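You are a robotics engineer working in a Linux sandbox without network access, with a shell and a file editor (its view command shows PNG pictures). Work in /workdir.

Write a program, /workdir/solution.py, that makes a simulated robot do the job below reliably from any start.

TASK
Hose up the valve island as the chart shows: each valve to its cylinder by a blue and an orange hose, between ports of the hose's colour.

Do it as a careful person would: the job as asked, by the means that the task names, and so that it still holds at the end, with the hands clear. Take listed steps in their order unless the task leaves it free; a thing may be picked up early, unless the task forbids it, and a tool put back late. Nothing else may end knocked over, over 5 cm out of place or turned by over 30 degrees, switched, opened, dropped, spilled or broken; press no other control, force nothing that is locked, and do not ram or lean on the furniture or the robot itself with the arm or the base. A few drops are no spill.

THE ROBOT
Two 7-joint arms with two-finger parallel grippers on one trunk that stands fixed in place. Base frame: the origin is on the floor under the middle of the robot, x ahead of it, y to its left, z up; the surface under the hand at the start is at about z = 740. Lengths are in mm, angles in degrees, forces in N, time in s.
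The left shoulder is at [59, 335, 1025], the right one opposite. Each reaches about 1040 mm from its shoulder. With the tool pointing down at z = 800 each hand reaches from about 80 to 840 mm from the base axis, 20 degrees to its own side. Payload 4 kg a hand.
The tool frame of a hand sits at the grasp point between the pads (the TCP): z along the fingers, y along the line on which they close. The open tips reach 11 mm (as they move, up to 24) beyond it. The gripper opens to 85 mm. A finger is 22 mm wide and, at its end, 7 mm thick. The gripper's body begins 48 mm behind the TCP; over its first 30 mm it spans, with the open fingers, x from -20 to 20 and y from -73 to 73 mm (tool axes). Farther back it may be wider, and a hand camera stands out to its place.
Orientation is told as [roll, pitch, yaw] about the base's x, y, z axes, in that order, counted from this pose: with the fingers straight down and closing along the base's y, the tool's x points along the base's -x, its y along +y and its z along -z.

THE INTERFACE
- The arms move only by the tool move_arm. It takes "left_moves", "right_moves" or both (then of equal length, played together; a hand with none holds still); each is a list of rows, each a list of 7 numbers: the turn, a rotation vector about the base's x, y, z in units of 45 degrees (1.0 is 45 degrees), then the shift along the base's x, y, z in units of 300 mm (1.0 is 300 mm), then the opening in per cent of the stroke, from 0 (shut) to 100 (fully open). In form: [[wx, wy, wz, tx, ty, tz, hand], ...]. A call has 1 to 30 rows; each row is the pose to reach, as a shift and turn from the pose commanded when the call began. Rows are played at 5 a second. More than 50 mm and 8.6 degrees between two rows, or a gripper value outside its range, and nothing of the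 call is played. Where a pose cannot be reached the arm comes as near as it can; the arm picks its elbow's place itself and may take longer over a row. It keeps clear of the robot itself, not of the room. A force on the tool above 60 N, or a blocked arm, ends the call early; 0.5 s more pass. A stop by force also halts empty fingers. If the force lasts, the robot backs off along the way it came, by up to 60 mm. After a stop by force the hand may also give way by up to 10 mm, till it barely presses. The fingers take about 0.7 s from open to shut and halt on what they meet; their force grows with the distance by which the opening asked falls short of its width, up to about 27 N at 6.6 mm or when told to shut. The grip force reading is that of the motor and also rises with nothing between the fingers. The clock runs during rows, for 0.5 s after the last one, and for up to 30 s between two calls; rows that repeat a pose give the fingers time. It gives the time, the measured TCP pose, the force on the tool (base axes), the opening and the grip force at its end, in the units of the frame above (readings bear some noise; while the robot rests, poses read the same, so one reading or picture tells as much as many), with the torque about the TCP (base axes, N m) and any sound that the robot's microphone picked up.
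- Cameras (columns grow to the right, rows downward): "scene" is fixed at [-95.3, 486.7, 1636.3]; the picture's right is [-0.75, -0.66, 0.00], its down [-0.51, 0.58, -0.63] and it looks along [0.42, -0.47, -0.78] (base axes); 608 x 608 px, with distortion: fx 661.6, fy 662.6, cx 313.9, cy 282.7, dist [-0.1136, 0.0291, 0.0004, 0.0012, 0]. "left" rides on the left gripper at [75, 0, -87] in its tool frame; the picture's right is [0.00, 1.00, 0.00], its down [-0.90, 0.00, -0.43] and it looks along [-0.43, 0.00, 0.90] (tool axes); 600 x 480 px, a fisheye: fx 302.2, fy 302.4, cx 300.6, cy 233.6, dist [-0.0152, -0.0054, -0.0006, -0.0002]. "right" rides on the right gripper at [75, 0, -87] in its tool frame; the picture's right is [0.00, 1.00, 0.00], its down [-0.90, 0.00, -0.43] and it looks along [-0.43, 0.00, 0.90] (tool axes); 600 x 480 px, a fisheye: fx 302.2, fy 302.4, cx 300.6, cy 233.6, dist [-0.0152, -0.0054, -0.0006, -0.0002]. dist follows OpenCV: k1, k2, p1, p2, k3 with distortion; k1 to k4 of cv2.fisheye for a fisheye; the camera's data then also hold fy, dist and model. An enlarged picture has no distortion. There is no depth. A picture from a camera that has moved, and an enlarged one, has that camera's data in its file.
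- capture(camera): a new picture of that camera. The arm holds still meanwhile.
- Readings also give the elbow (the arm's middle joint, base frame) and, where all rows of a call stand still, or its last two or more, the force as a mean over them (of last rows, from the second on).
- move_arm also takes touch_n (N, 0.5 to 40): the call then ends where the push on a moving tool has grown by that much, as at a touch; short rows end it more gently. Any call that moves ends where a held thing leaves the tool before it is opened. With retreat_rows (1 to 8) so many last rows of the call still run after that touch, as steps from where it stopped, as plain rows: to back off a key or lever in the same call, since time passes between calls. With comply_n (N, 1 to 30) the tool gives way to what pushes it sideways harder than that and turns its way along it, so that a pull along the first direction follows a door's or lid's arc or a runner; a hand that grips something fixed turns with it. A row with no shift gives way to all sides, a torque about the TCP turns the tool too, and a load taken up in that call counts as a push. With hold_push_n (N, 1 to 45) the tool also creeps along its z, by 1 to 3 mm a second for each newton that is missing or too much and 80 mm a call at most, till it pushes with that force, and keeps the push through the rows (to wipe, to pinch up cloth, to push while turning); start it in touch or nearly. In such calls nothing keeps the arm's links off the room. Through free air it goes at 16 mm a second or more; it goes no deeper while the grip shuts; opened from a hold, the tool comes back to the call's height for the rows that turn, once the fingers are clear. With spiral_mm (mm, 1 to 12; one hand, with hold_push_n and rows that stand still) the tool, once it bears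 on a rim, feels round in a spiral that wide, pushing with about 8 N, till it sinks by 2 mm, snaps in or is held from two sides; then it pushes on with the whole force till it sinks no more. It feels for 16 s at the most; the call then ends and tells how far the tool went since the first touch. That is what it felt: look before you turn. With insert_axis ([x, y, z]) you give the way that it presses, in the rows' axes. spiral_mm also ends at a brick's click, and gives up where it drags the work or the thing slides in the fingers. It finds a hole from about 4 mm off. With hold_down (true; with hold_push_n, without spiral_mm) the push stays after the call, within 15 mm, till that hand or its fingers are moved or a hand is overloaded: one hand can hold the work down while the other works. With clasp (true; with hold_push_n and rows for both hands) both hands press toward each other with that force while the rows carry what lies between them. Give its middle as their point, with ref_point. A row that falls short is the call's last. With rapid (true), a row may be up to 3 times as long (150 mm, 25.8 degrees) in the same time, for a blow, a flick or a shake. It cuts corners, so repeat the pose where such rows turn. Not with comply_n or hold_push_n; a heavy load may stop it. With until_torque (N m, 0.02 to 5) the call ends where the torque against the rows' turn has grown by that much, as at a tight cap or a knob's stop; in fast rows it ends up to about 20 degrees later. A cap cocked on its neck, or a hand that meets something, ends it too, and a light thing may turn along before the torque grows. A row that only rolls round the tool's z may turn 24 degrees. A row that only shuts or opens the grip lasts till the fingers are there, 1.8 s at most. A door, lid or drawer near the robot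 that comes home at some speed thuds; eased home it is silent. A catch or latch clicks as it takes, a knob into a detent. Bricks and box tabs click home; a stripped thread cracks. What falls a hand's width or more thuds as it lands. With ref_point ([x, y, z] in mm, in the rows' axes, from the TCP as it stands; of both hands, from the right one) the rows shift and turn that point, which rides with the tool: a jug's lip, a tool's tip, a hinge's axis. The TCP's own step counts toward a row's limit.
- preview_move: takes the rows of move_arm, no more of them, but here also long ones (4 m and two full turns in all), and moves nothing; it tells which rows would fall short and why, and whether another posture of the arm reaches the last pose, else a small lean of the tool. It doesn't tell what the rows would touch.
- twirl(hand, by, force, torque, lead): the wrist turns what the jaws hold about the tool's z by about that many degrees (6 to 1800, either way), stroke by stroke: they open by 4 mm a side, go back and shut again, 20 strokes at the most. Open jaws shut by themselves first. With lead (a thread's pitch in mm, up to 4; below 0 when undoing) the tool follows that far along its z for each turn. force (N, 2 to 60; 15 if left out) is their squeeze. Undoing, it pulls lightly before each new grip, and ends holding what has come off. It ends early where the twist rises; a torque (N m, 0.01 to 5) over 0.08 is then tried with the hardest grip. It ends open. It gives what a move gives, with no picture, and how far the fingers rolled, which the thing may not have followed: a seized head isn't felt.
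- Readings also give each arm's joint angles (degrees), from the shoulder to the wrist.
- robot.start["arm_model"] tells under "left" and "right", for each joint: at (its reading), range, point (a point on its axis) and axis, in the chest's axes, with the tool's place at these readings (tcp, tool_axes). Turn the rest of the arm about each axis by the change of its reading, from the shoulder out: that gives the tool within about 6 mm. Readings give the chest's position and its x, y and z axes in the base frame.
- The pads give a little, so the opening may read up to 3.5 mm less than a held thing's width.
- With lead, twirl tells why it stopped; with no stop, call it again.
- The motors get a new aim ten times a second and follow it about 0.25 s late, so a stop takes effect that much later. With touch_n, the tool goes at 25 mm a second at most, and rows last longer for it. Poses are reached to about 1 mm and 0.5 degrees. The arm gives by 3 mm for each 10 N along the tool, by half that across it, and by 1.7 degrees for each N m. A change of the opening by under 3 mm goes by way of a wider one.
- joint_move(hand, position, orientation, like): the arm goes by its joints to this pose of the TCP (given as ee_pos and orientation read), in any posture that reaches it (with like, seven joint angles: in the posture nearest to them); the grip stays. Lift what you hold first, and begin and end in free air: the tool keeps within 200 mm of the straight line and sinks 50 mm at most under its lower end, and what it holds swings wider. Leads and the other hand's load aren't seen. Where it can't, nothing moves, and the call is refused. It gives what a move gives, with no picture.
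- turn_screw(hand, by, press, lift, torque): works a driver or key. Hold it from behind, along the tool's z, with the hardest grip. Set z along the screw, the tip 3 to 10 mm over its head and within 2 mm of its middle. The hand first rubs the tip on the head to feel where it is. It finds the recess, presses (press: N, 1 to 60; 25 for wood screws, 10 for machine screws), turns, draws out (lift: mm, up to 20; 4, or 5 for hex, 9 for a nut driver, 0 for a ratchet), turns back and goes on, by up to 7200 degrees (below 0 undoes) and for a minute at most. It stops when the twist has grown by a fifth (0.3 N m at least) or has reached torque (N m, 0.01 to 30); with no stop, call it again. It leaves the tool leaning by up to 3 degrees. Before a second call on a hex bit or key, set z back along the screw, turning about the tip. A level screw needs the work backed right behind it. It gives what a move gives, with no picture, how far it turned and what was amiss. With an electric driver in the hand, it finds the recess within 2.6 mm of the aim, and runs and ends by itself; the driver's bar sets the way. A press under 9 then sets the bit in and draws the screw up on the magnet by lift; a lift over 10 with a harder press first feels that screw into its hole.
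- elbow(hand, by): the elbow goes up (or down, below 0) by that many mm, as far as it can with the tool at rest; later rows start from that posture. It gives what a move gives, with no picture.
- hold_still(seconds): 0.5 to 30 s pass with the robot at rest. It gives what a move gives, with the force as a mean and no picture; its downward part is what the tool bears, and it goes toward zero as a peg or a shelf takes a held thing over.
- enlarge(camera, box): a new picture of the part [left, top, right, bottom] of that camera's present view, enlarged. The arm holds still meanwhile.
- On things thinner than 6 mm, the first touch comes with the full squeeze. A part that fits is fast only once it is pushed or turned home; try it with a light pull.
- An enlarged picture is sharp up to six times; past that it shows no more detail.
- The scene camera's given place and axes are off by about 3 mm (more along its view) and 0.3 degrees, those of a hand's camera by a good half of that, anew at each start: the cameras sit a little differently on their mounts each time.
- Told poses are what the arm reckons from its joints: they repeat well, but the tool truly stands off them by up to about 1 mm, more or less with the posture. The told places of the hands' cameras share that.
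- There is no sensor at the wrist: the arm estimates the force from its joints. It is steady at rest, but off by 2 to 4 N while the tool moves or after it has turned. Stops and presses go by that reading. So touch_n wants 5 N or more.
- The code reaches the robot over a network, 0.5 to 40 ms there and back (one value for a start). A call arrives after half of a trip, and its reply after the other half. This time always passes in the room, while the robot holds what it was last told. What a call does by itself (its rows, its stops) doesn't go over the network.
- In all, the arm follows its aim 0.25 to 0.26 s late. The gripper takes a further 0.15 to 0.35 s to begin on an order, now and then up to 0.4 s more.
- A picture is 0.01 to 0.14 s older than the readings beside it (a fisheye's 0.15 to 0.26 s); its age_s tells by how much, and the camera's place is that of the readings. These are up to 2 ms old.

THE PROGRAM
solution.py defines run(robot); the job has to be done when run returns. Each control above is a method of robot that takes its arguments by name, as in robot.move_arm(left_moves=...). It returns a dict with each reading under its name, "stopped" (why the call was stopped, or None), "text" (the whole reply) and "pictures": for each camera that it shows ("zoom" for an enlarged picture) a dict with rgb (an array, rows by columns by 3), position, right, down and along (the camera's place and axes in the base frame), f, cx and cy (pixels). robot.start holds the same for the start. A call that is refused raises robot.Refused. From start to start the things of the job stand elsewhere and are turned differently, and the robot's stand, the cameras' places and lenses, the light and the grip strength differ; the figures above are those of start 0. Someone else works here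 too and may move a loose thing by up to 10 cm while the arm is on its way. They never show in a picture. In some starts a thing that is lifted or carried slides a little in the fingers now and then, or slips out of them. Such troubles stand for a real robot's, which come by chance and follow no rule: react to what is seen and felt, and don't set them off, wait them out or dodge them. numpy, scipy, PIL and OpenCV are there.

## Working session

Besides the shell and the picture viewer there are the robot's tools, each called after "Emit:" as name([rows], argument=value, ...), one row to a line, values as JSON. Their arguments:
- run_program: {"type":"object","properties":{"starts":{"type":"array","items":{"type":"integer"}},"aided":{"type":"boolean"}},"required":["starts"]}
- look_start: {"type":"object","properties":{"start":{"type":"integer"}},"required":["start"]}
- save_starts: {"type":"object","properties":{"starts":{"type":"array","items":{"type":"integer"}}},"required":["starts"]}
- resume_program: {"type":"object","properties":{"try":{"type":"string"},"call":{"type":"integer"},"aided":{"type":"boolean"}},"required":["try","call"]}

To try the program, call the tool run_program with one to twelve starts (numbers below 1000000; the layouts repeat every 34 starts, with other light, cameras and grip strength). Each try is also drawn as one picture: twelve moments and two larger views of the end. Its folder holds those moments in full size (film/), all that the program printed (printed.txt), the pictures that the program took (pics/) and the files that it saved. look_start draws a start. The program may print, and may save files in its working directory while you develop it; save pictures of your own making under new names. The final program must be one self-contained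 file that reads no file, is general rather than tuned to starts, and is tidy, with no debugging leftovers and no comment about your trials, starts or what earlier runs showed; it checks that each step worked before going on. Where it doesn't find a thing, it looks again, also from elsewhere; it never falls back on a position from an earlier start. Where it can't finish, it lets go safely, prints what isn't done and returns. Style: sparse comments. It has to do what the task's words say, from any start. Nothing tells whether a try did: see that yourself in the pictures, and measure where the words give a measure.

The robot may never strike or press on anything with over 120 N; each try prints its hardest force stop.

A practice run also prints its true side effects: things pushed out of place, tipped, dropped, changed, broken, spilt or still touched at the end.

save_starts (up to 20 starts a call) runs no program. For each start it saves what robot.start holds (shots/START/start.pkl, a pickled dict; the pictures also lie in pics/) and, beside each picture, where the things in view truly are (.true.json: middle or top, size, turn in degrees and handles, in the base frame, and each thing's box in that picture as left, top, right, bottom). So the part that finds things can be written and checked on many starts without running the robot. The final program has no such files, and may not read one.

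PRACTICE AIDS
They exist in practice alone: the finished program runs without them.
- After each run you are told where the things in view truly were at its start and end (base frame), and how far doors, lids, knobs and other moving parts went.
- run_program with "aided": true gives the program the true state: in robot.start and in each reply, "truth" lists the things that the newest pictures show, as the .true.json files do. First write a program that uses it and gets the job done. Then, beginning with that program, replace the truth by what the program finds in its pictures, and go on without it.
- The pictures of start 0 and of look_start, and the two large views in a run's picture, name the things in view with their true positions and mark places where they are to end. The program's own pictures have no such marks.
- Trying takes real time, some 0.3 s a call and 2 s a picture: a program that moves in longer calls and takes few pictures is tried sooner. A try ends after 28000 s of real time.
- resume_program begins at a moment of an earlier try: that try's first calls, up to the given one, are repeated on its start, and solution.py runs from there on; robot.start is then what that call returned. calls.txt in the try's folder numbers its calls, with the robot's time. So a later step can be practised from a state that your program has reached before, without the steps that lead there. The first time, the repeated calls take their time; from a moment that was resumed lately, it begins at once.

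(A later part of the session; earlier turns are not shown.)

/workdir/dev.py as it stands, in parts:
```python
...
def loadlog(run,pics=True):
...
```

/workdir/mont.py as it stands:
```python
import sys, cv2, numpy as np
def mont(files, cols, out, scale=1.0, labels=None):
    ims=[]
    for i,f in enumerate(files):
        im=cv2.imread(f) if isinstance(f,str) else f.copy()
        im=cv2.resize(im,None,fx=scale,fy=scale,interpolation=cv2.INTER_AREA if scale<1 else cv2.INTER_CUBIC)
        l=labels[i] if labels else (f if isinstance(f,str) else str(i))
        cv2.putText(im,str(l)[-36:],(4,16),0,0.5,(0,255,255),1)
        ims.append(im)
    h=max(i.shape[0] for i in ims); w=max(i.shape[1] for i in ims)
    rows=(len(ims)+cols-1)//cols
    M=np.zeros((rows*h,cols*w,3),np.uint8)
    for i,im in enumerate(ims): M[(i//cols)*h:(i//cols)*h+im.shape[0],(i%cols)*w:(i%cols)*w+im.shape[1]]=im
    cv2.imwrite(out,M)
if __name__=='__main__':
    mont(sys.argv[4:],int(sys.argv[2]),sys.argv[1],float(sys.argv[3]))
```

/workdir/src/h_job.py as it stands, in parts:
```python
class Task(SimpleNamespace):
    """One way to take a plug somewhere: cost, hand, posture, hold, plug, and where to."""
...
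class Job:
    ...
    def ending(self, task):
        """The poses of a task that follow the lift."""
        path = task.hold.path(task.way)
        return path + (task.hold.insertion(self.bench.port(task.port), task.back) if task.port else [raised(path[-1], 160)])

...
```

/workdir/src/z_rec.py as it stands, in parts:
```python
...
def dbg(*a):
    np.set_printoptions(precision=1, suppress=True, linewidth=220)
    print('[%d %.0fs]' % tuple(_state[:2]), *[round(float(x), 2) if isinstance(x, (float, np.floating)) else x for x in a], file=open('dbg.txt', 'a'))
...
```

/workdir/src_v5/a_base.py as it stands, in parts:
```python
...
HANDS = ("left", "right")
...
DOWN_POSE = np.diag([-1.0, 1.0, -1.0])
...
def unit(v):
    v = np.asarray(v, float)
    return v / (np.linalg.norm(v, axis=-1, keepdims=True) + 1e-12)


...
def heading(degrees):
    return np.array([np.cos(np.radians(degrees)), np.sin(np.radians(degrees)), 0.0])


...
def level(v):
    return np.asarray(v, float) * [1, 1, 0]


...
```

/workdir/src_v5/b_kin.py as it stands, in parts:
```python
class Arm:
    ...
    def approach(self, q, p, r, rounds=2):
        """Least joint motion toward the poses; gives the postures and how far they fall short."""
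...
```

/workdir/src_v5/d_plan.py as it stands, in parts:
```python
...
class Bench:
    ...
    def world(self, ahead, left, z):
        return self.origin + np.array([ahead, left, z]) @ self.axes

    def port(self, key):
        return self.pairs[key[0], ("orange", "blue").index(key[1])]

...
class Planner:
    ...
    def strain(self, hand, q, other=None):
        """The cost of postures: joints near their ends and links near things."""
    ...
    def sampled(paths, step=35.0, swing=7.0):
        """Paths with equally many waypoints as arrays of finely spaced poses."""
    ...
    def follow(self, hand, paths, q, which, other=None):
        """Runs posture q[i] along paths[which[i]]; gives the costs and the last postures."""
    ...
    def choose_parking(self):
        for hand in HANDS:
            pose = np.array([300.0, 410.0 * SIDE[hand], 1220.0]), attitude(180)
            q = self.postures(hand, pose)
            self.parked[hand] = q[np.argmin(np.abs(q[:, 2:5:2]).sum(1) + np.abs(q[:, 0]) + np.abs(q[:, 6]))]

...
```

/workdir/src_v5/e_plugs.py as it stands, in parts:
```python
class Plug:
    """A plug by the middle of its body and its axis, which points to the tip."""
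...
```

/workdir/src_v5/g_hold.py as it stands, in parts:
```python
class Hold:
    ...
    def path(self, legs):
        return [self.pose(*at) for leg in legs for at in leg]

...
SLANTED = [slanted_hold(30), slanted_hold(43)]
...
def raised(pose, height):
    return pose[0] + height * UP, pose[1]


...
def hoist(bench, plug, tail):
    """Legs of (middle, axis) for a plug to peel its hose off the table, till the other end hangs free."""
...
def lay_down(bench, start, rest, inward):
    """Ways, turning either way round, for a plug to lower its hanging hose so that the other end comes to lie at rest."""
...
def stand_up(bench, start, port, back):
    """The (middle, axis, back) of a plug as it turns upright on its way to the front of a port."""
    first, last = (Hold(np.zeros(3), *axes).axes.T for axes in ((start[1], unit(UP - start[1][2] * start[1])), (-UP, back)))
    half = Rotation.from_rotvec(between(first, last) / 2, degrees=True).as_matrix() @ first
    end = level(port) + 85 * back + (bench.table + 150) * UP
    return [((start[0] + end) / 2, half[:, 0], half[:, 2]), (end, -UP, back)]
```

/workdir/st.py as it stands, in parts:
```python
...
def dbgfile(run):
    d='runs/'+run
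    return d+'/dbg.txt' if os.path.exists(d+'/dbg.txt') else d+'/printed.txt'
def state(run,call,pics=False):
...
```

View /workdir/tmp/a.png

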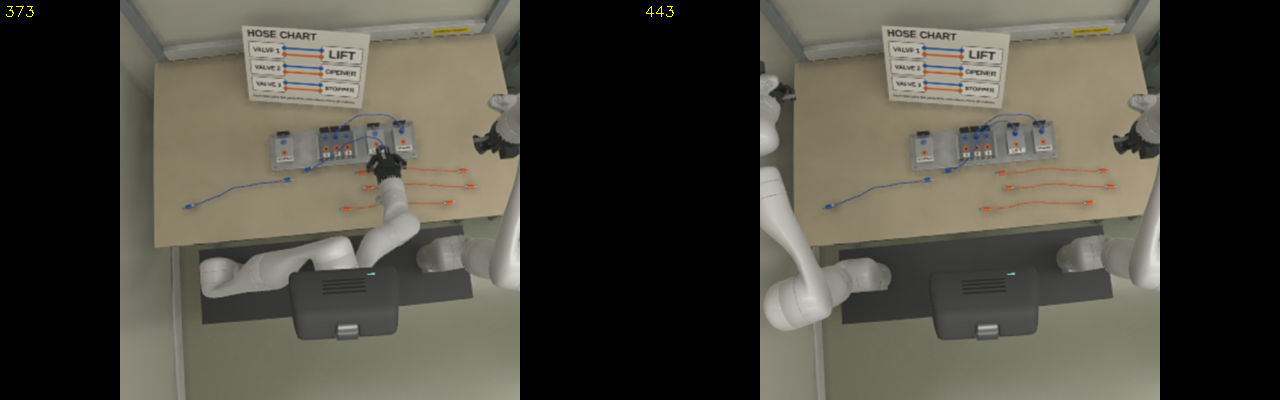

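```bash
cd /workdir && cat > t47.py <<'E'
from st import *
import glob
np.set_printoptions(precision=0,suppress=True,linewidth=200)
rows=[]
for d in sorted(glob.glob('runs/020_start*'))+sorted(glob.glob('runs/018_start*')):
    run=d[5:]
    L=loadlog(run,False)
    class R: start=L[0][2]; Refused=Exception
    for p in R.start['pictures'].values():
        for k in('position','right','down','along'): p[k]=np.array(p[k])
    job=Job(R); P=job.plan; P.choose_parking()
    cur=None; ev=[]
    for l in open(dbgfile(run)):
        m=re.match(r'\[(\d+) ',l)
        if not m: continue
        c=int(m[1]); m=re.search(r'(LEAD|TRAIL) (\w+) ',l)
        if m: cur=[m[1],m[2],float(l.split()[-2])]; ih=[]
        if 'in hand' in l and cur:
            ih.append(c)
            if len(ih)==2: ev.append(cur+ih)
    for kind,h,cost,a,b in ev:
        def pose(r): return np.array(r[h+'_ee_pos'],float), Rotation.from_euler('xyz',r[h+'_orientation'],degrees=True).as_matrix()@DOWN_POSE
        r=L[a-1][2]; q=np.array([r[h+'_joint angles']],float); p0=pose(r); j2=[q[0,1]]; worst=0; dq=0
        for i in range(a+1,b):
            r=L[i][2]; p1=pose(r)
            ps,rs=P.sampled([[p0,p1]])
            for k in range(ps.shape[1]):
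                n,_=P.arms[h].approach(q,ps[:,k],rs[:,k]); dq=max(dq,np.abs(n-q)[0,[0,2]].max()); q=n; j2.append(q[0,1])
            real=np.array(r[h+'_joint angles']); p0=p1
            worst=max(worst,P.strain(h,real[None],P.parked[HANDS[h=='left']])[0])
        rows.append((np.abs(q[0]-real).max(),run,kind,h,cost,min(j2),max(j2),dq,worst,q[0],real))
rows.sort(key=lambda r:-r[0])
print(len(rows))
for r in rows[:40]: print('%5.0f %s %s %s cost %.1f j2 %.0f..%.0f dq %.0f strain %.1f'%r[:9],r[9],r[10])
m=np.array([[r[0],0 if r[5]*r[6]<0 else min(abs(r[5]),abs(r[6]))] for r in rows])
for lo,hi in((-1,0),(0,5),(5,10),(10,15),(15,25),(25,100)):
    s=m[(m[:,1]>lo)&(m[:,1]<=hi),0]; print(lo,hi,len(s),np.percentile(s,[50,90,100]) if len(s) else '')
E
python3 t47.py
```

```text
286
  160 020_start75 LEAD left cost 6.5 j2 -92..41 dq 19 strain 1.1 [-80. -92. -90.  79. -61.  35. 143.] [ 56.  63. -22.  80.  99.  68.  47.]
  155 020_start56 LEAD right cost 6.3 j2 -80..49 dq 18 strain 0.4 [-173.  -80. -105.  113. -132.  111.  -53.] [-73.  76. -65. 113. -15. -10. -85.]
  155 020_start54 LEAD left cost 8.1 j2 -14..61 dq 9 strain inf [ 62.  61. -20.  85.  95.  70.  43.] [ -93.  -62. -151.   85.   63.   36.   51.]
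  149 018_start50 LEAD left cost 8.5 j2 -71..44 dq 23 strain 1.3 [ -91.  -71. -127.   82.   12.   -4.  108.] [ 58.  60. -12.  83. 115.  43.  46.]
  146 020_start53 LEAD left cost 3.8 j2 -74..43 dq 21 strain 0.3 [ -93.  -74. -123.   75.   11.   21.   95.] [ 53.  64. -20.  76.  99.  63.  51.]
  144 018_start48 LEAD left cost 4.8 j2 -70..46 dq 14 strain 0.0 [ -91.  -70. -128.   83.    1.   -4.  120.] [ 53.  61. -20.  84. 118.  48.  49.]
  135 018_start49 LEAD right cost 4.6 j2 -74..45 dq 30 strain 2.2 [ -82.  -74. -117.   88.    1.   38.   87.] [ 52.  61. -27.  88.  85.  84.  34.]
  135 018_start48 LEAD right cost 9.2 j2 -77..45 dq 12 strain 2.2 [ -79.  -77. -111.   98.  -12.   30.   98.] [ 49.  58. -27.  99.  88.  83.  27.]
  126 018_start34 LEAD right cost 7.2 j2 -63..49 dq 20 strain 1.3 [ -87.  -63. -129.  109.   43.   25.   51.] [ 39.  59. -38. 109.  94.  91.  20.]
   25 018_start45 TRAIL right cost 2.4 j2 30..64 dq 10 strain 3.6 [ 50.  53.  21. 110. 105.  38.  15.] [ 66.  60.  46. 111. 106.  19.   4.]
   20 018_start45 TRAIL right cost 5.3 j2 32..64 dq 9 strain 1.0 [ 47.  54.  21. 104. 103.  35.  21.] [ 59.  60.  41. 104. 100.  20.  15.]
   16 018_start40 TRAIL right cost 2.6 j2 22..53 dq 9 strain 0.0 [-28.  49.   1. 122. -97.  60. -10.] [-40.  50. -15. 122. -94.  48.  -9.]
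   15 018_start38 LEAD right cost 2.5 j2 4..70 dq 10 strain 0.0 [ -64.   70.  -58.  116.   11.  -18. -118.] [ -66.   73.  -62.  116.   -2.  -18. -102.]
   15 020_start70 LEAD left cost 3.5 j2 5..64 dq 9 strain 0.3 [55. 64. -8. 70. 92. 53. 56.] [62. 64.  6. 70. 82. 44. 56.]
   15 020_start78 LEAD right cost 5.2 j2 16..78 dq 8 strain 1.9 [ -86.   78.  -69.  116. -161.  -21.   80.] [ -87.   82.  -73.  116. -146.  -24.   66.]
   14 020_start70 LEAD right cost 4.5 j2 -14..64 dq 4 strain 0.0 [65. 64. 31. 78. 37. 58. 57.] [58. 62. 17. 78. 50. 65. 49.]
   13 018_start50 LEAD right cost 8.2 j2 -35..58 dq 6 strain 0.0 [-64.  57. -34. 112. -61.  37. -31.] [-56.  53. -21. 112. -70.  46. -24.]
   12 018_start46 LEAD left cost 4.2 j2 -2..68 dq 11 strain 1.2 [ 56.  68. -21.  63.  95.  64.  60.] [61. 67. -9. 63. 86. 58. 60.]
   12 018_start50 LEAD right cost 4.7 j2 -17..62 dq 7 strain 0.0 [ 48.  62. -28.  86.  89.  84.  37.] [ 55.  60. -16.  86.  82.  76.  37.]
   12 018_start40 TRAIL right cost 2.6 j2 24..56 dq 8 strain 0.0 [-23.  50.   4. 115. -95.  60. -18.] [-32.  50.  -8. 114. -93.  52. -18.]
   11 018_start47 LEAD left cost 4.6 j2 3..62 dq 12 strain 0.1 [ 51.  62. -17.  78. 117.  42.  52.] [ 56.  61.  -6.  78. 115.  36.  47.]
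   11 020_start53 TRAIL right cost 1.0 j2 29..63 dq 6 strain 0.0 [ 31.  52. -21. 123. 106.  74.  13.] [ 38.  50. -11. 123. 105.  66.  11.]
   10 020_start76 TRAIL right cost 2.5 j2 28..68 dq 7 strain 0.0 [ 24.  52. -23. 128. 113.  76.  10.] [ 31.  49. -13. 129. 112.  68.   7.]
   10 020_start55 LEAD left cost 3.5 j2 4..65 dq 11 strain 0.0 [ 51.  65. -17.  70.  98.  58.  56.] [56. 64. -7. 70. 91. 52. 56.]
   10 020_start78 LEAD right cost 10.5 j2 37..82 dq 7 strain 0.2 [ 21.  66. -52. 112. 108. 101.  26.] [ 27.  60. -42. 112. 104.  91.  23.]
    9 020_start77 TRAIL right cost 2.0 j2 27..63 dq 6 strain 0.3 [ 21.  52. -26. 129. 113.  78.  11.] [ 28.  50. -17. 129. 113.  71.   8.]
    9 020_start56 LEAD right cost 4.2 j2 -5..76 dq 4 strain 0.9 [-62.  76. -66. 121. -12. -27. -94.] [-63.  79. -69. 121. -19. -28. -85.]
    9 020_start55 LEAD right cost 3.9 j2 -4..54 dq 5 strain 0.1 [-24.  54.  19. 103. -88.  75. -26.] [-30.  53.  10. 103. -84.  69. -26.]
    8 018_start48 LEAD right cost 3.6 j2 -5..68 dq 5 strain 0.2 [ 61.  68. -15.  61.  76.  81.  52.] [65. 67. -6. 61. 69. 77. 53.]
    8 018_start51 LEAD left cost 6.2 j2 -25..68 dq 17 strain 0.0 [ 52.  58. -26.  77.  73.  76.  49.] [ 56.  57. -18.  77.  67.  72.  50.]
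    8 018_start50 LEAD right cost 5.8 j2 11..65 dq 7 strain 0.4 [-79.  65. -52. 117. -37.  24. -48.] [-81.  67. -55. 117. -29.  22. -55.]
    8 020_start56 LEAD right cost 4.1 j2 16..79 dq 6 strain 1.2 [-67.  79. -69. 128. -15. -32. -87.] [-66.  76. -66. 128.  -9. -31. -95.]
    8 020_start71 LEAD left cost 3.0 j2 -7..67 dq 9 strain 0.0 [ 51.  67. -23.  67.  86.  81.  50.] [ 55.  66. -15.  67.  80.  76.  50.]
    8 018_start48 LEAD left cost 5.3 j2 -10..64 dq 13 strain 1.3 [ 54.  64. -27.  80. 102.  71.  47.] [ 57.  62. -19.  81.  97.  66.  47.]
    7 020_start56 TRAIL right cost 7.0 j2 22..73 dq 9 strain 3.6 [ -8.  43. -34. 128. 140.  46.  36.] [-13.  46. -41. 128. 137.  50.  42.]
    7 020_start75 LEAD right cost 5.0 j2 -19..60 dq 3 strain 1.4 [-43.  51. -19. 122. -92.  45.  -9.] [-38.  50. -12. 122. -94.  50.  -9.]
    7 018_start47 LEAD right cost 5.2 j2 -7..57 dq 7 strain 0.0 [ 49.  57. -19.  94.  88.  76.  33.] [ 53.  56. -12.  94.  84.  70.  33.]
    7 020_start71 LEAD left cost 4.2 j2 -2..64 dq 11 strain 0.6 [ 51.  64. -24.  75. 101.  66.  53.] [ 55.  63. -16.  75.  96.  61.  52.]
    7 020_start77 LEAD left cost 4.6 j2 8..69 dq 14 strain 0.2 [ 56.  69. -22.  62.  96.  66.  61.] [ 58.  68. -15.  62.  91.  62.  60.]
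    7 020_start78 LEAD right cost 7.2 j2 8..74 dq 8 strain 0.4 [ -75.   74.  -64.  127.   18.    0. -105.] [ -75.   74.  -64.  127.   25.    1. -112.]
-1 0 66 [  4. 135. 160.]
0 5 16 [ 3. 11. 15.]
5 10 12 [ 2.  7. 15.]
10 15 20 [2. 5. 8.]
15 25 30 [ 2.  8. 16.]
25 100 142 [ 2.  4. 25.]
```

```bash
cd /workdir && cat > t48.py <<'E'
from st import *
job,L,V=state('020_start54',131); P=job.plan; b=job.bench
b.hoses=[[(2,'blue'),(5,'blue')],[(1,'blue'),(4,'blue')]]
h='left'
np.set_printoptions(precision=0,suppress=True,linewidth=200)
plug=Plug('blue',b.world(-155.1,75.6,746.7),heading(257.1))
for tu in (380,400,420,440):
  tail=b.world(-90,tu,746)
  lift=hoist(b,plug,tail); rest=b.world(-157.7,37.8,0); port=(4,'blue'); back=heading(180)
  inward=unit(level(b.port(port)-rest)); hold=SLANTED[0]
  way=lay_down(b,lift[-1][-1],rest,inward)[0]; way=way+[stand_up(b,way[-1][-1],b.port(port),back)]
  t=Task(plug=plug,axis=plug.axis,lift=lift,way=way,port=port,back=back,hold=hold)
  beg=[raised(hold.pose(plug.centre,plug.axis),x) for x in (0,35)]+hold.path(lift)
  print(beg[-1][0])
  q=np.array([L[141][2]['left_joint angles']],float)
  e,m=P.follow(h,[beg],q,np.array([0]),P.parked['right'])
  ds=np.array([-15,-10,-5,0,5,10,15])
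  qs=m+ds[:,None]*np.array([1,0,-1,0,0,0,0])
  w,qe=P.follow(h,[beg[-1:]+job.ending(t)],qs,np.zeros(len(ds),int),P.parked['right'])
  print(e,m,w.round(1).tolist()); print(qe[:,:3].T)
E
python3 t48.py
```

```text
[ 343.  283. 1128.]
[2.] [[ 21.   3.  42.  97. -27.  98. 124.]] [5.0, 5.0, 5.0, 5.1, 5.1, 5.1, 5.1]
[[ 69.  68.  68.  68.  68.  68.  68.]
 [ 59.  60.  60.  60.  60.  60.  60.]
 [-14. -15. -15. -15. -15. -15. -15.]]
[ 343.  303. 1128.]
[2.] [[ 18.   4.  43.  96. -26. 100. 128.]] [5.1, 5.2, 5.2, 5.2, 5.2, 5.2, 5.2]
[[ 68.  68.  68.  68.  68.  67.  67.]
 [ 60.  60.  60.  60.  60.  60.  60.]
 [-15. -16. -16. -16. -16. -16. -16.]]
[ 343.  323. 1128.]
[2.] [[ 15.   5.  44.  95. -26. 102. 132.]] [5.3, 5.3, 5.3, 5.4, 5.4, 5.4, 5.4]
[[ 68.  67.  67.  67.  67.  67.  67.]
 [ 60.  60.  60.  60.  60.  60.  60.]
 [-15. -16. -17. -17. -17. -17. -17.]]
[ 343.  343. 1128.]
[2.] [[ 12.   7.  46.  93. -26. 104. 136.]] [4.6, 4.7, 4.7, 4.7, 4.7, 4.7, 4.7]
[[ 68.  67.  67.  67.  66.  66.  66.]
 [ 60.  60.  60.  60.  60.  60.  60.]
 [-16. -17. -18. -18. -18. -18. -18.]]
```

```bash
cd /workdir && cat t40.py; grep -E "LEAD|TRAIL|in hand|touch|felt|seated|bore|thumb|calib" runs/020_start76/dbg.txt | cut -c1-150
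```

```text
import glob,re,numpy as np,sys
np.set_printoptions(precision=2,suppress=True,linewidth=200)
R=[]
for f in sorted(glob.glob(f'runs/{sys.argv[1]}_*/dbg.txt')):
    blk=[]
    for l in open(f):
        l=l.strip()
        if 'LEAD' in l or 'TRAIL' in l or 'SHIFT' in l: blk=[]
        if 'preview' not in l: blk.append(l)
        if 'obs' in l:
            ih=[np.array(re.sub(r'[\[\]]',' ',x.split('in hand')[1]).split(),float) for x in blk if 'in hand [' in x]
            se=[np.array(re.sub(r'[\[\]]',' ',x.split('seated at')[1]).split(),float) for x in blk if 'seated at' in x]
            to=[np.array(x.split('touch [')[1].split(']')[0].split(),float) for x in blk if 'touch [' in x]
            fe=[np.array(x.split('felt [')[1].split(']')[0].split(),float) for x in blk if 'felt [' in x]
            if len(ih)==2 and se and 'obs done' in l:
                R.append([int(f.split('start')[1][:2]),'TRAIL' in blk[0],int(blk[0].split()[-1]),*ih[0],*ih[1],*se[0],len(fe),fe[0][0] if fe else 0,'thumb' in ''.join(blk)])
R=np.array(R,float); print(R.shape)
import cv2
from mont import mont
def scat(x,y,c,s,name):
    im=np.full((420,560,3),255,np.uint8); x0,x1=x.min()-.05,x.max()+.05
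    f=lambda a,b:(int(30+500*(a-x0)/(x1-x0)),int(210-45*b))
    for b in range(-4,5): cv2.line(im,f(x0,b),f(x1,b),(210,210,210)); cv2.putText(im,str(b),(2,f(x0,b)[1]),0,.4,(0,0,0))
    for a in np.linspace(x0,x1,6): cv2.putText(im,'%.1f'%a,(f(a,0)[0]-10,415),0,.4,(0,0,0))
    for a,b,k,r in zip(x,y,c,s): cv2.circle(im,f(a,b),int(3+3*r),[(255,0,0),(0,160,0),(0,0,255)][k],1 if r else -1)
    cv2.putText(im,name,(200,20),0,.6,(0,0,0)); return im
c=np.where(R[:,18]<14.5,2,R[:,1]).astype(int)
mont([scat(R[:,k],R[:,21],c,R[:,22],n) for k,n in ((5,'first x2'),(13,'second x2'),(11,'second x0'),(16,'second width fit'),(17,'misfit'),(0,'start'))],3,'tmp/a.png',1)
print(R[:,19:22].mean(0),R[:,19:22].std(0))
[18 58s] calibration 0.05 [0.5 0.3 0. ] [5 5 7 8 8 8 8 8 7 7 7 6]
[49 123s] LEAD right (5, 'blue') [-157.1  423.9  747.8] rest [-220.2 -179.9    0. ] room 46.17 back -129.77 8.37 0
[60 166s] in hand [-0.1 -0.3  1.2 -0.1 -0.  15.3] 0.16 15.6
[69 199s] in hand [-0.6  0.3 -1.1  0.2 -1.4 16.8] 0.41 15.6
[71 203s] touch [-0.5  1.4  5.4] [0.8 2.  0.8] and): the force on the tool changed
[75 207s] bore down 4 [ 0.1  0.2 -5.5] [-1.1 -0.4 13.3] 15.6 snap
[77 210s] seated at [10.9  1.   0.7]
[85 220s] TRAIL left (2, 'blue') back -179.77 1.07 0
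[97 247s] in hand [ 0.4 -0.4  1.6  2.   0.7 15.3] 0.11 15.6
[101 258s] in hand [ 0.2 -0.5  1.   1.9 -0.2 15. ] 0.28 15.6
[103 261s] touch [ 0.1 -0.4 11.3] [-1.4 -2.8 -1.1] nd): the force on the tool changed 
[104 264s] felt [1. 0. 4.]  15.6
[108 269s] bore down 4 [ 0.4 -0.4 -4.9] [ 0.  -2.8  8.3] 15.6 snap
[110 271s] seated at [10.6 -0.8 -0.9]
[131 304s] LEAD left (4, 'blue') [-92.5  50.8 747.8] rest [-138.    57.7    0. ] room 47.31 back -154.77 4.85 0
[143 349s] in hand [-0.1 -0.7  1.1 -0.  -0.4 15.1] 0.15 15.6
[152 380s] in hand [-0.3 -0.7  1.2  0.  -0.1 14.8] 0.18 15.6
[154 383s] touch [ 0.8 -0.1 12.1] [-0.6 -0.8  1.5] nd): the force on the tool changed 
[155 396s] felt [ 5.  -0.9  5.8]  13.9
[161 403s] bore down 6 [ 0.7 -0.2 -8.2] [-0.8  0.8 13.2] 13.7 snap
[163 405s] seated at [ 8.5 -0.3 -4.6]
[171 415s] TRAIL right (1, 'blue') back -179.77 1.0 0
[183 439s] in hand [ 1.1 -0.2  1.8  0.9  0.5 15.2] 0.1 15.6
[187 450s] in hand [ 1.  -0.2  1.3  0.7  0.4 15.1] 0.22 15.6
[189 453s] touch [ 0.9  0.8 12.6] [ 0.3  0.9 -3.1] and): the force on the tool changed
[190 459s] felt [-1.2 -2.7  4.3]  15.6
[197 467s] bore down 7 [ 1.1  0.  -4.2] [-2.2 -1.3 17.6] 15.6 snap
[199 470s] seated at [11.8  2.3  1.5]
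[221 505s] LEAD left (3, 'blue') [-230.9   55.   747.8] rest [-157.7  140.     0. ] room 104.13 back -154.77 3.38 0
[233 545s] in hand [-0.1 -0.7  1.1 -0.4 -0.8 15.2] 0.22 15.6
[242 576s] in hand [-0.2 -0.7  0.8 -0.4 -0.8 15. ] 0.23 15.6
[244 580s] touch [-0.4 -0.5  4.9] [-1.4  3.1  5.8] 
[247 583s] bore down 3 [-0.2  0.2 -5.3] [0.5 0.7 9.1] 15.6 snap
[249 585s] seated at [10.5 -0.7 -1. ]
[257 596s] TRAIL right (0, 'blue') back -179.77 1.36 0
[269 619s] in hand [ 1.1 -0.1  1.   1.1 -0.6 15.4] 0.22 15.6
[273 631s] in hand [ 1.  -0.1  0.8  0.7 -0.3 15.3] 0.24 15.6
[275 635s] touch [0.1 2.1 6.6] [1.3 1.  5.4] 
[279 639s] bore down 4 [ 2.2  0.3 -5.5] [ 1.4 -1.  12.7] 15.6 snap
[281 642s] seated at [13.   2.4  2.2]
[297 666s] LEAD right (2, 'orange') [-185.7   28.6  747.8] rest [-215.2 -156.4    0. ] room 55.2 back 155.23 3.52 0
[308 708s] in hand [ 0.2 -0.4  1.5 -0.5 -0.1 15.4] 0.21 15.6
[317 739s] in hand [-0.1 -0.5  3.2 -0.1  0.4 15.2] 0.28 15.6
[319 742s] touch [-0.  -0.1 13.2] [1.5 1.1 3.5] and): the force on the tool changed
[320 749s] felt [-1.5 -1.5  4.9]  15.6
[325 755s] bore down 5 [-0.4  1.7 -5.7] [-0.6  0.1 15.2] 15.6 snap
[327 757s] seated at [10.3  2.4 -0. ]
[335 767s] TRAIL right (5, 'orange') back 155.23 0.95 0
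[346 783s] in hand [ 0.4 -0.3  0.9  0.4 -0.  15.3] 0.18 15.6
[355 798s] TRAIL right (5, 'orange') back 155.23 2.49 0
[366 814s] in hand [ 0.7 -0.4  4.9 -0.7 -0.1 15. ] 0.28 15.6
[370 826s] in hand [ 0.6 -0.4  4.4 -0.3 -0.1 15. ] 0.27 15.6
[372 829s] touch [ 0.3  1.2 11.9] [-3.   0.7  0.1] and): the force on the tool changed
[373 838s] felt [ 5.1 -3.2  4.6]  15.6
[378 844s] bore down 5 [ 1.4 -1.8 -6. ] [ 1.2 -0.7 12.8] 15.6 snap
[380 846s] seated at [ 9.9  2.  -2.3]
[392 862s] LEAD left (4, 'orange') [-209.4 -427.4  747.8] rest [-178.1   57.8    0. ] room 132.87 back -154.77 3.46 0
[404 907s] in hand [-0.5 -0.7  0.6 -0.4 -0.6 15.2] 0.2 15.6
[413 938s] in hand [-1.   0.2  1.9 -1.5 -2.5 15.7] 0.43 15.1
[415 941s] touch [-0.3  0.7  5.8] [-3.4  1.7 -1.2] nd): the force on the tool changed 
[420 947s] bore down 5 [-1.2 -0.1 -6.3] [-1.8  1.8  6.8] 14.9 snap
[422 949s] seated at [ 9.9  0.3 -1.7]
[430 959s] TRAIL right (1, 'orange') back -179.77 1.0 0
[442 982s] in hand [ 1.  -0.3  1.4  0.6 -0.1 15.4] 0.23 15.6
[446 994s] in hand [ 0.9  0.5  3.1  0.8 -0.6 15.4] 0.3 15.1
[448 997s] touch [ 0.5  0.2 13. ] [ 0.6 -1.3  0.4] and): the force on the tool changed
[449 1003s] felt [-0.8 -3.9  5. ]  13.9
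[451 1005s] in hand [ 4.2  0.1 -0.3  1.7  2.2 16.9] 0.66 13.9
[453 1008s] touch [ 0.2  0.5 12.3] [ 0.7  1.9 -0.8] and): the force on the tool changed
[454 1013s] felt [-0.1 -3.4  4. ]  13.7
[456 1015s]    obs not seated
[466 1033s] TRAIL right (1, 'orange') back 155.23 6.46 0
[477 1048s] in hand [ 1.2 -0.3  3.9  0.5 -0.  15.1] 0.24 15.6
[481 1060s] in hand [ 1.1 -0.4  3.6  0.4 -0.4 15.1] 0.24 15.6
[483 1062s] touch [-0.7  0.4 12.9] [-2.1 -0.3  1.3] and): the force on the tool changed
[484 1068s] felt [ 2.8 -3.3  5.5]  15.6
[490 1075s] bore down 6 [ 0.3 -0.9 -5.7] [ 0.9  0.9 15. ] 15.6 snap
[492 1077s] seated at [12.1  2.3 -1.6]
[504 1093s] LEAD right (0, 'orange') [-82.1 -50.8 747.8] rest [-156.3  -30.7    0. ] room 79.68 back -179.77 3.31 0
[515 1125s] in hand [ 0.6 -0.3  1.5  0.3  0.2 15.4] 0.22 15.6
[524 1156s] in hand [ 0.1 -0.4  3.2 -0.2 -0.2 15.2] 0.32 15.6
[526 1159s] touch [ 0.5  0.6 13.2] [-0.2 -1.8  1.2] and): the force on the tool changed
[527 1168s] felt [-5.2 -3.   7.6]  15.6
[534 1176s] bore down 7 [-0.4  0.  -3.3] [-2.2 -2.3 19.5] 15.6 
[536 1178s] seated at [16.   2.6  4.5]
[545 1189s] bore down 6 [-0.6  0.6 -8.8] [-1.7  0.6 12.1] 9.6 snap
[547 1192s] thumb at [-0.6  0.7  0.3]
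[556 1203s] TRAIL left (3, 'orange') back -179.77 1.13 0
[568 1224s] in hand [ 0.4 -0.3  1.7  1.9 -2.7 15.5] 0.18 15.6
[572 1235s] in hand [ 0.2 -0.   1.2  2.  -2.4 15.9] 0.32 15.6
[574 1239s] touch [ 1.2  0.2 12. ] [-1.7  1.  -1.7] nd): the force on the tool changed 
[575 1253s] felt [ 0.8 -0.  -1. ]  13.7
[577 1255s] bore down 2 [ 0.4 -0.1 -0.1] [-2.3  2.2  5.1] 13.7 snap
[579 1258s] seated at [10.4 -0.4 -0.4]
```

```bash
cd /workdir && cat > t49.py <<'E'
import glob,re,numpy as np,sys
np.set_printoptions(precision=1,suppress=True,linewidth=200)
A=[]
for f in sorted(glob.glob('runs/020_*/dbg.txt'))+sorted(glob.glob('runs/018_*/dbg.txt')):
    blk=[];R={'left':[],'right':[]}
    for l in open(f):
        l=l.strip()
        if 'LEAD' in l or 'TRAIL' in l or 'SHIFT' in l: blk=[]
        if 'preview' not in l: blk.append(l)
        if 'obs done' in l:
            ih=[np.array(re.sub(r'[\[\]]',' ',x.split('in hand')[1]).split(),float) for x in blk if 'in hand [' in x]
            se=[np.array(re.sub(r'[\[\]]',' ',x.split('seated at')[1]).split(),float) for x in blk if 'seated at' in x]
            if ih and se:
                h=re.search('(LEAD|TRAIL) (\w+)',blk[0])[2]
                x=ih[0] if ih[0][6]<0.3 else np.zeros(8)+[0,0,2,0,0,0,0,0]
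                R[h].append((se[-1][1]-x[1],se[-1][2]-0.4*np.clip(x[2]-2,-2,1),any('felt' in b for b in blk),x[1],ih[-1][7]))
    for h,r in R.items():
        if r:
            r=np.array(r); A.append(r)
            print(f[5:16],h[0],'lat',r[:,0],'back',r[:,1],'felt',int(r[:,2].sum()),'x1 %.1f'%np.median(r[:,3]))
for k in (0,1):
  for g in (0,0.5,1,2,3):
    e=[]
    for r in A:
        for i in range(len(r)):
            v=np.clip(r[:i,k],-3,3)
            e.append(r[i,k]-(v.sum()/(len(v)+g) if g and i else 0))
    print(k,g,np.sqrt(np.mean(np.square(e))).round(2),np.mean(np.abs(e)>1.5).round(3))
E
python3 t49.py 2>&1 | grep -v Warn
```

```text
  h=re.search('(LEAD|TRAIL) (\w+)',blk[0])[2]
020_start53 l lat [1.  0.6 0.3] back [-0.6 -0.4  1.4] felt 1 x1 -0.5
020_start53 r lat [0.8 0.4 0.4 0.5 0.8 0.8 0.3 0.7 0.4] back [ 0.3  0.4  0.   0.2  1.2  0.3  0.7  0.1 -1.9] felt 1 x1 -0.4
020_start54 l lat [1.] back [0.4] felt 0 x1 -0.4
020_start54 r lat [0.3 0.1] back [0.3 0. ] felt 0 x1 -0.2
020_start55 l lat [-0.1  0.1] back [-1.2  0. ] felt 0 x1 -0.4
020_start55 r lat [ 0.3  1.   0.7  1.2  1.3 -0.1  0.5  0.5  1.1  0.8] back [-0.3  1.2 -0.   0.8  0.   0.3 -0.8 -1.1  1.2 -0.3] felt 2 x1 -0.3
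020_start56 l lat [0.4] back [-0.2] felt 0 x1 -0.3
020_start56 r lat [0.6 0.6 0.8 0.6 0.4 0.7 0.1 0.7 0.3 0.1 0.5] back [ 0.6  0.3 -0.1  0.2 -0.1 -0.2 -0.5  0.1 -0.4 -0.3  0.5] felt 0 x1 -0.4
020_start57 l lat [ 0.2  0.7  0.  -0.3 -0.1] back [ 0.6  0.4 -0.1  0.  -0.4] felt 0 x1 0.0
020_start57 r lat [ 0.6  0.3  0.2  0.3  0.2 -0.3 -0.7] back [ 0.1  0.3 -0.1  0.3  0.7 -0.  -0. ] felt 1 x1 -0.3
020_start70 l lat [ 0.   0.4 -0.1] back [-0.9 -2.  -0.8] felt 1 x1 -0.1
020_start70 r lat [ 0.4  0.   0.5  0.3 -0.9  0.5 -0.  -0.1  0.6] back [ 0.3  0.4  0.1  0.8  0.2  0.5  0.3 -0.   0.2] felt 0 x1 0.0
020_start71 l lat [0.4 0.5 0.4 0.9 0.3] back [-0.3  2.2  0.7  0.6  0.2] felt 0 x1 -0.7
020_start71 r lat [ 0.7  0.5  0.1  0.4  0.6  0.5 -0.1] back [ 0.3 -0.1  0.7  0.7  0.3  0.5  0.3] felt 0 x1 -0.4
020_start73 l lat [0.8 0.8 0.9 1. ] back [ 1.  -0.4 -0.5  0.8] felt 0 x1 -0.4
020_start73 r lat [1.3 0.7 1.  0.9 0.4 0.3 0.9 1.1] back [ 0.6 -0.2  0.4  1.4  0.4  0.1  0.   0.4] felt 0 x1 -0.8
020_start75 l lat [0.6 1.4 0.8 0.7 1.5 1.7 0.9] back [-0.5 -0.8 -0.2  0.1 -1.3  1.7  0.5] felt 3 x1 -0.4
020_start75 r lat [ 0.5  0.1  0.4 -0.3  0.4] back [1.  0.2 0.5 0.2 1.4] felt 1 x1 -0.5
020_start76 l lat [-0.4  0.4  0.   1.  -0.1] back [-0.7 -4.2 -0.6 -1.1 -0.3] felt 3 x1 -0.7
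020_start76 r lat [1.3 2.5 2.5 2.8 2.4 2.6 2.9] back [ 1.   1.6  2.6  0.2 -2.7 -2.   4.7] felt 5 x1 -0.3
020_start77 l lat [0.7 0.7 0.8] back [-0.2  0.  -0. ] felt 0 x1 -0.3
020_start77 r lat [0.9 0.8 0.7 0.8 1.3 0.7 0.5 1.  0.7] back [ 0.2 -0.1  0.1 -0.1  0.  -0.3  0.2 -0.7  0.2] felt 0 x1 -0.3
020_start78 l lat [0.4 0.5 0.5] back [-1.3 -0.5 -2.5] felt 2 x1 -0.4
020_start78 r lat [ 1.5  1.6  1.   1.6 -0.1  1.4  0.1  1.7  1.8] back [-1.9 -0.4 -0.1  0.4 -0.1 -0.6 -0.1  0.1  0.1] felt 3 x1 -0.4
018_start34 l lat [ 0.9  0.6 -0.3  0.2  0.7] back [ 2.2 -1.6 -0.8 -0.2  0. ] felt 2 x1 0.0
018_start34 r lat [ 0.6  0.7  1.1 -0.5  0.3 -0.2  0.6] back [-0.6  0.4 -0.5 -0.3  0.1 -1.6 -0.5] felt 0 x1 -0.7
018_start35 l lat [1.2 0.9 1.2] back [ 0.9  0.5 -0.8] felt 0 x1 -0.5
018_start35 r lat [ 0.9  0.1  0.2  0.1  0.6 -0.   0.2  0.2  0.8] back [ 0.2  1.1  1.5  1.2  0.2  0.6  0.6 -0.6  0. ] felt 1 x1 -0.5
018_start38 r lat [1.  0.3 0.9 0.4 0.7 0.4 0.7 0.3 0.5 0.4 0.7 0.7] back [ 0.2 -0.6 -0.2 -1.8  0.1 -0.3  0.3 -0.5 -0.4 -0.8  0.1  0.2] felt 3 x1 -0.3
018_start40 l lat [ 0.4  0.4 -0.2  0.3] back [1.1 0.8 1.1 0.6] felt 0 x1 -0.2
018_start40 r lat [-0.2  0.3 -0.1 -0.4 -0.4 -0.1  0.   0.2] back [0.5 0.1 0.9 0.1 3.4 0.5 0.  1. ] felt 2 x1 -0.4
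018_start45 r lat [0.4 1.  0.6 0.4 0.9 0.4 0.6 0.7 0.6 0.6 0.8 0.1] back [ 0.4 -0.3  0.5 -0.1  0.1 -0.2  0.   0.   0.   0.2  0.1  0.1] felt 0 x1 -0.3
018_start46 l lat [0.5 0.  0.1] back [-0.2  0.8  0.7] felt 0 x1 -0.2
018_start46 r lat [1.  0.7 0.7 0.7 1.  0.4 0.4 1.6 0.5] back [ 0.4 -0.   0.1  0.2  0.2  0.5  0.3  0.6  0.9] felt 0 x1 -0.5
018_start47 l lat [0.9 0.5 0.6 0.5] back [ 0.   1.5 -0.9  1. ] felt 1 x1 -0.6
018_start47 r lat [0.4 0.7 0.7 0.7 0.4 0.1 0.5 0.6] back [-0.2  0.5  0.3  0.1 -2.5  0.1  0.3  0.3] felt 1 x1 -0.4
018_start48 l lat [0.9 0.6 0.4 0.5 0.7 0.  0.3] back [2.  3.3 0.3 1.  0.6 1.6 3.2] felt 3 x1 -0.4
018_start48 r lat [ 0.1 -0.3 -0.7 -0.4 -0.5 -0.5 -1.  -1.2] back [ 1.3 -1.5 -0.3  0.3  0.2  0.5  0.5 -2. ] felt 2 x1 -0.3
018_start49 l lat [ 0.8  0.3  1.1  0.6 -1.2] back [0.3 0.6 1.9 0.7 0.7] felt 0 x1 -0.6
018_start49 r lat [-0.8  0.   0.1 -0.6  0.6 -0.1 -0.3] back [-0.3  0.1 -0.7  1.3  1.2  0.7 -0.3] felt 1 x1 -0.5
018_start50 l lat [0.5 0.3 0.5] back [ 0.8  0.1 -1.1] felt 1 x1 -0.5
018_start50 r lat [ 0.4  0.2  0.8 -0.2  0.4  0.4  0.3  0.6 -0. ] back [ 0.9  1.1 -0.1  0.9 -0.5  0.6  0.9  0.9 -0.2] felt 0 x1 -0.4
018_start51 l lat [ 0.7  0.5  0.3  0.4  1.1  0.9 -0.1] back [ 1.7 -0.5 -0.7 -0.2  0.8  0.9  0.2] felt 2 x1 -0.4
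018_start51 r lat [0.5 1.  1.7 1.  0.8] back [ 0.7  2.6  2.7 -0.3  0.3] felt 2 x1 -0.5
018_start52 l lat [0.] back [-0.2] felt 0 x1 -0.5
018_start52 r lat [0.1 1.1 0.2 1.2 0.5 0.7 0.3 0.5 0.7 0.4 1.2] back [ 0.3  0.1 -0.4  1.7  2.1  1.5  0.5  1.6  1.2  0.6  0.4] felt 0 x1 -0.5
0 0 0.78 0.046
0 0.5 0.5 0.007
0 1 0.51 0.007
0 2 0.54 0.014
0 3 0.57 0.014
1 0 0.98 0.106
1 0.5 0.95 0.106
1 1 0.94 0.106
1 2 0.93 0.106
1 3 0.93 0.099
```

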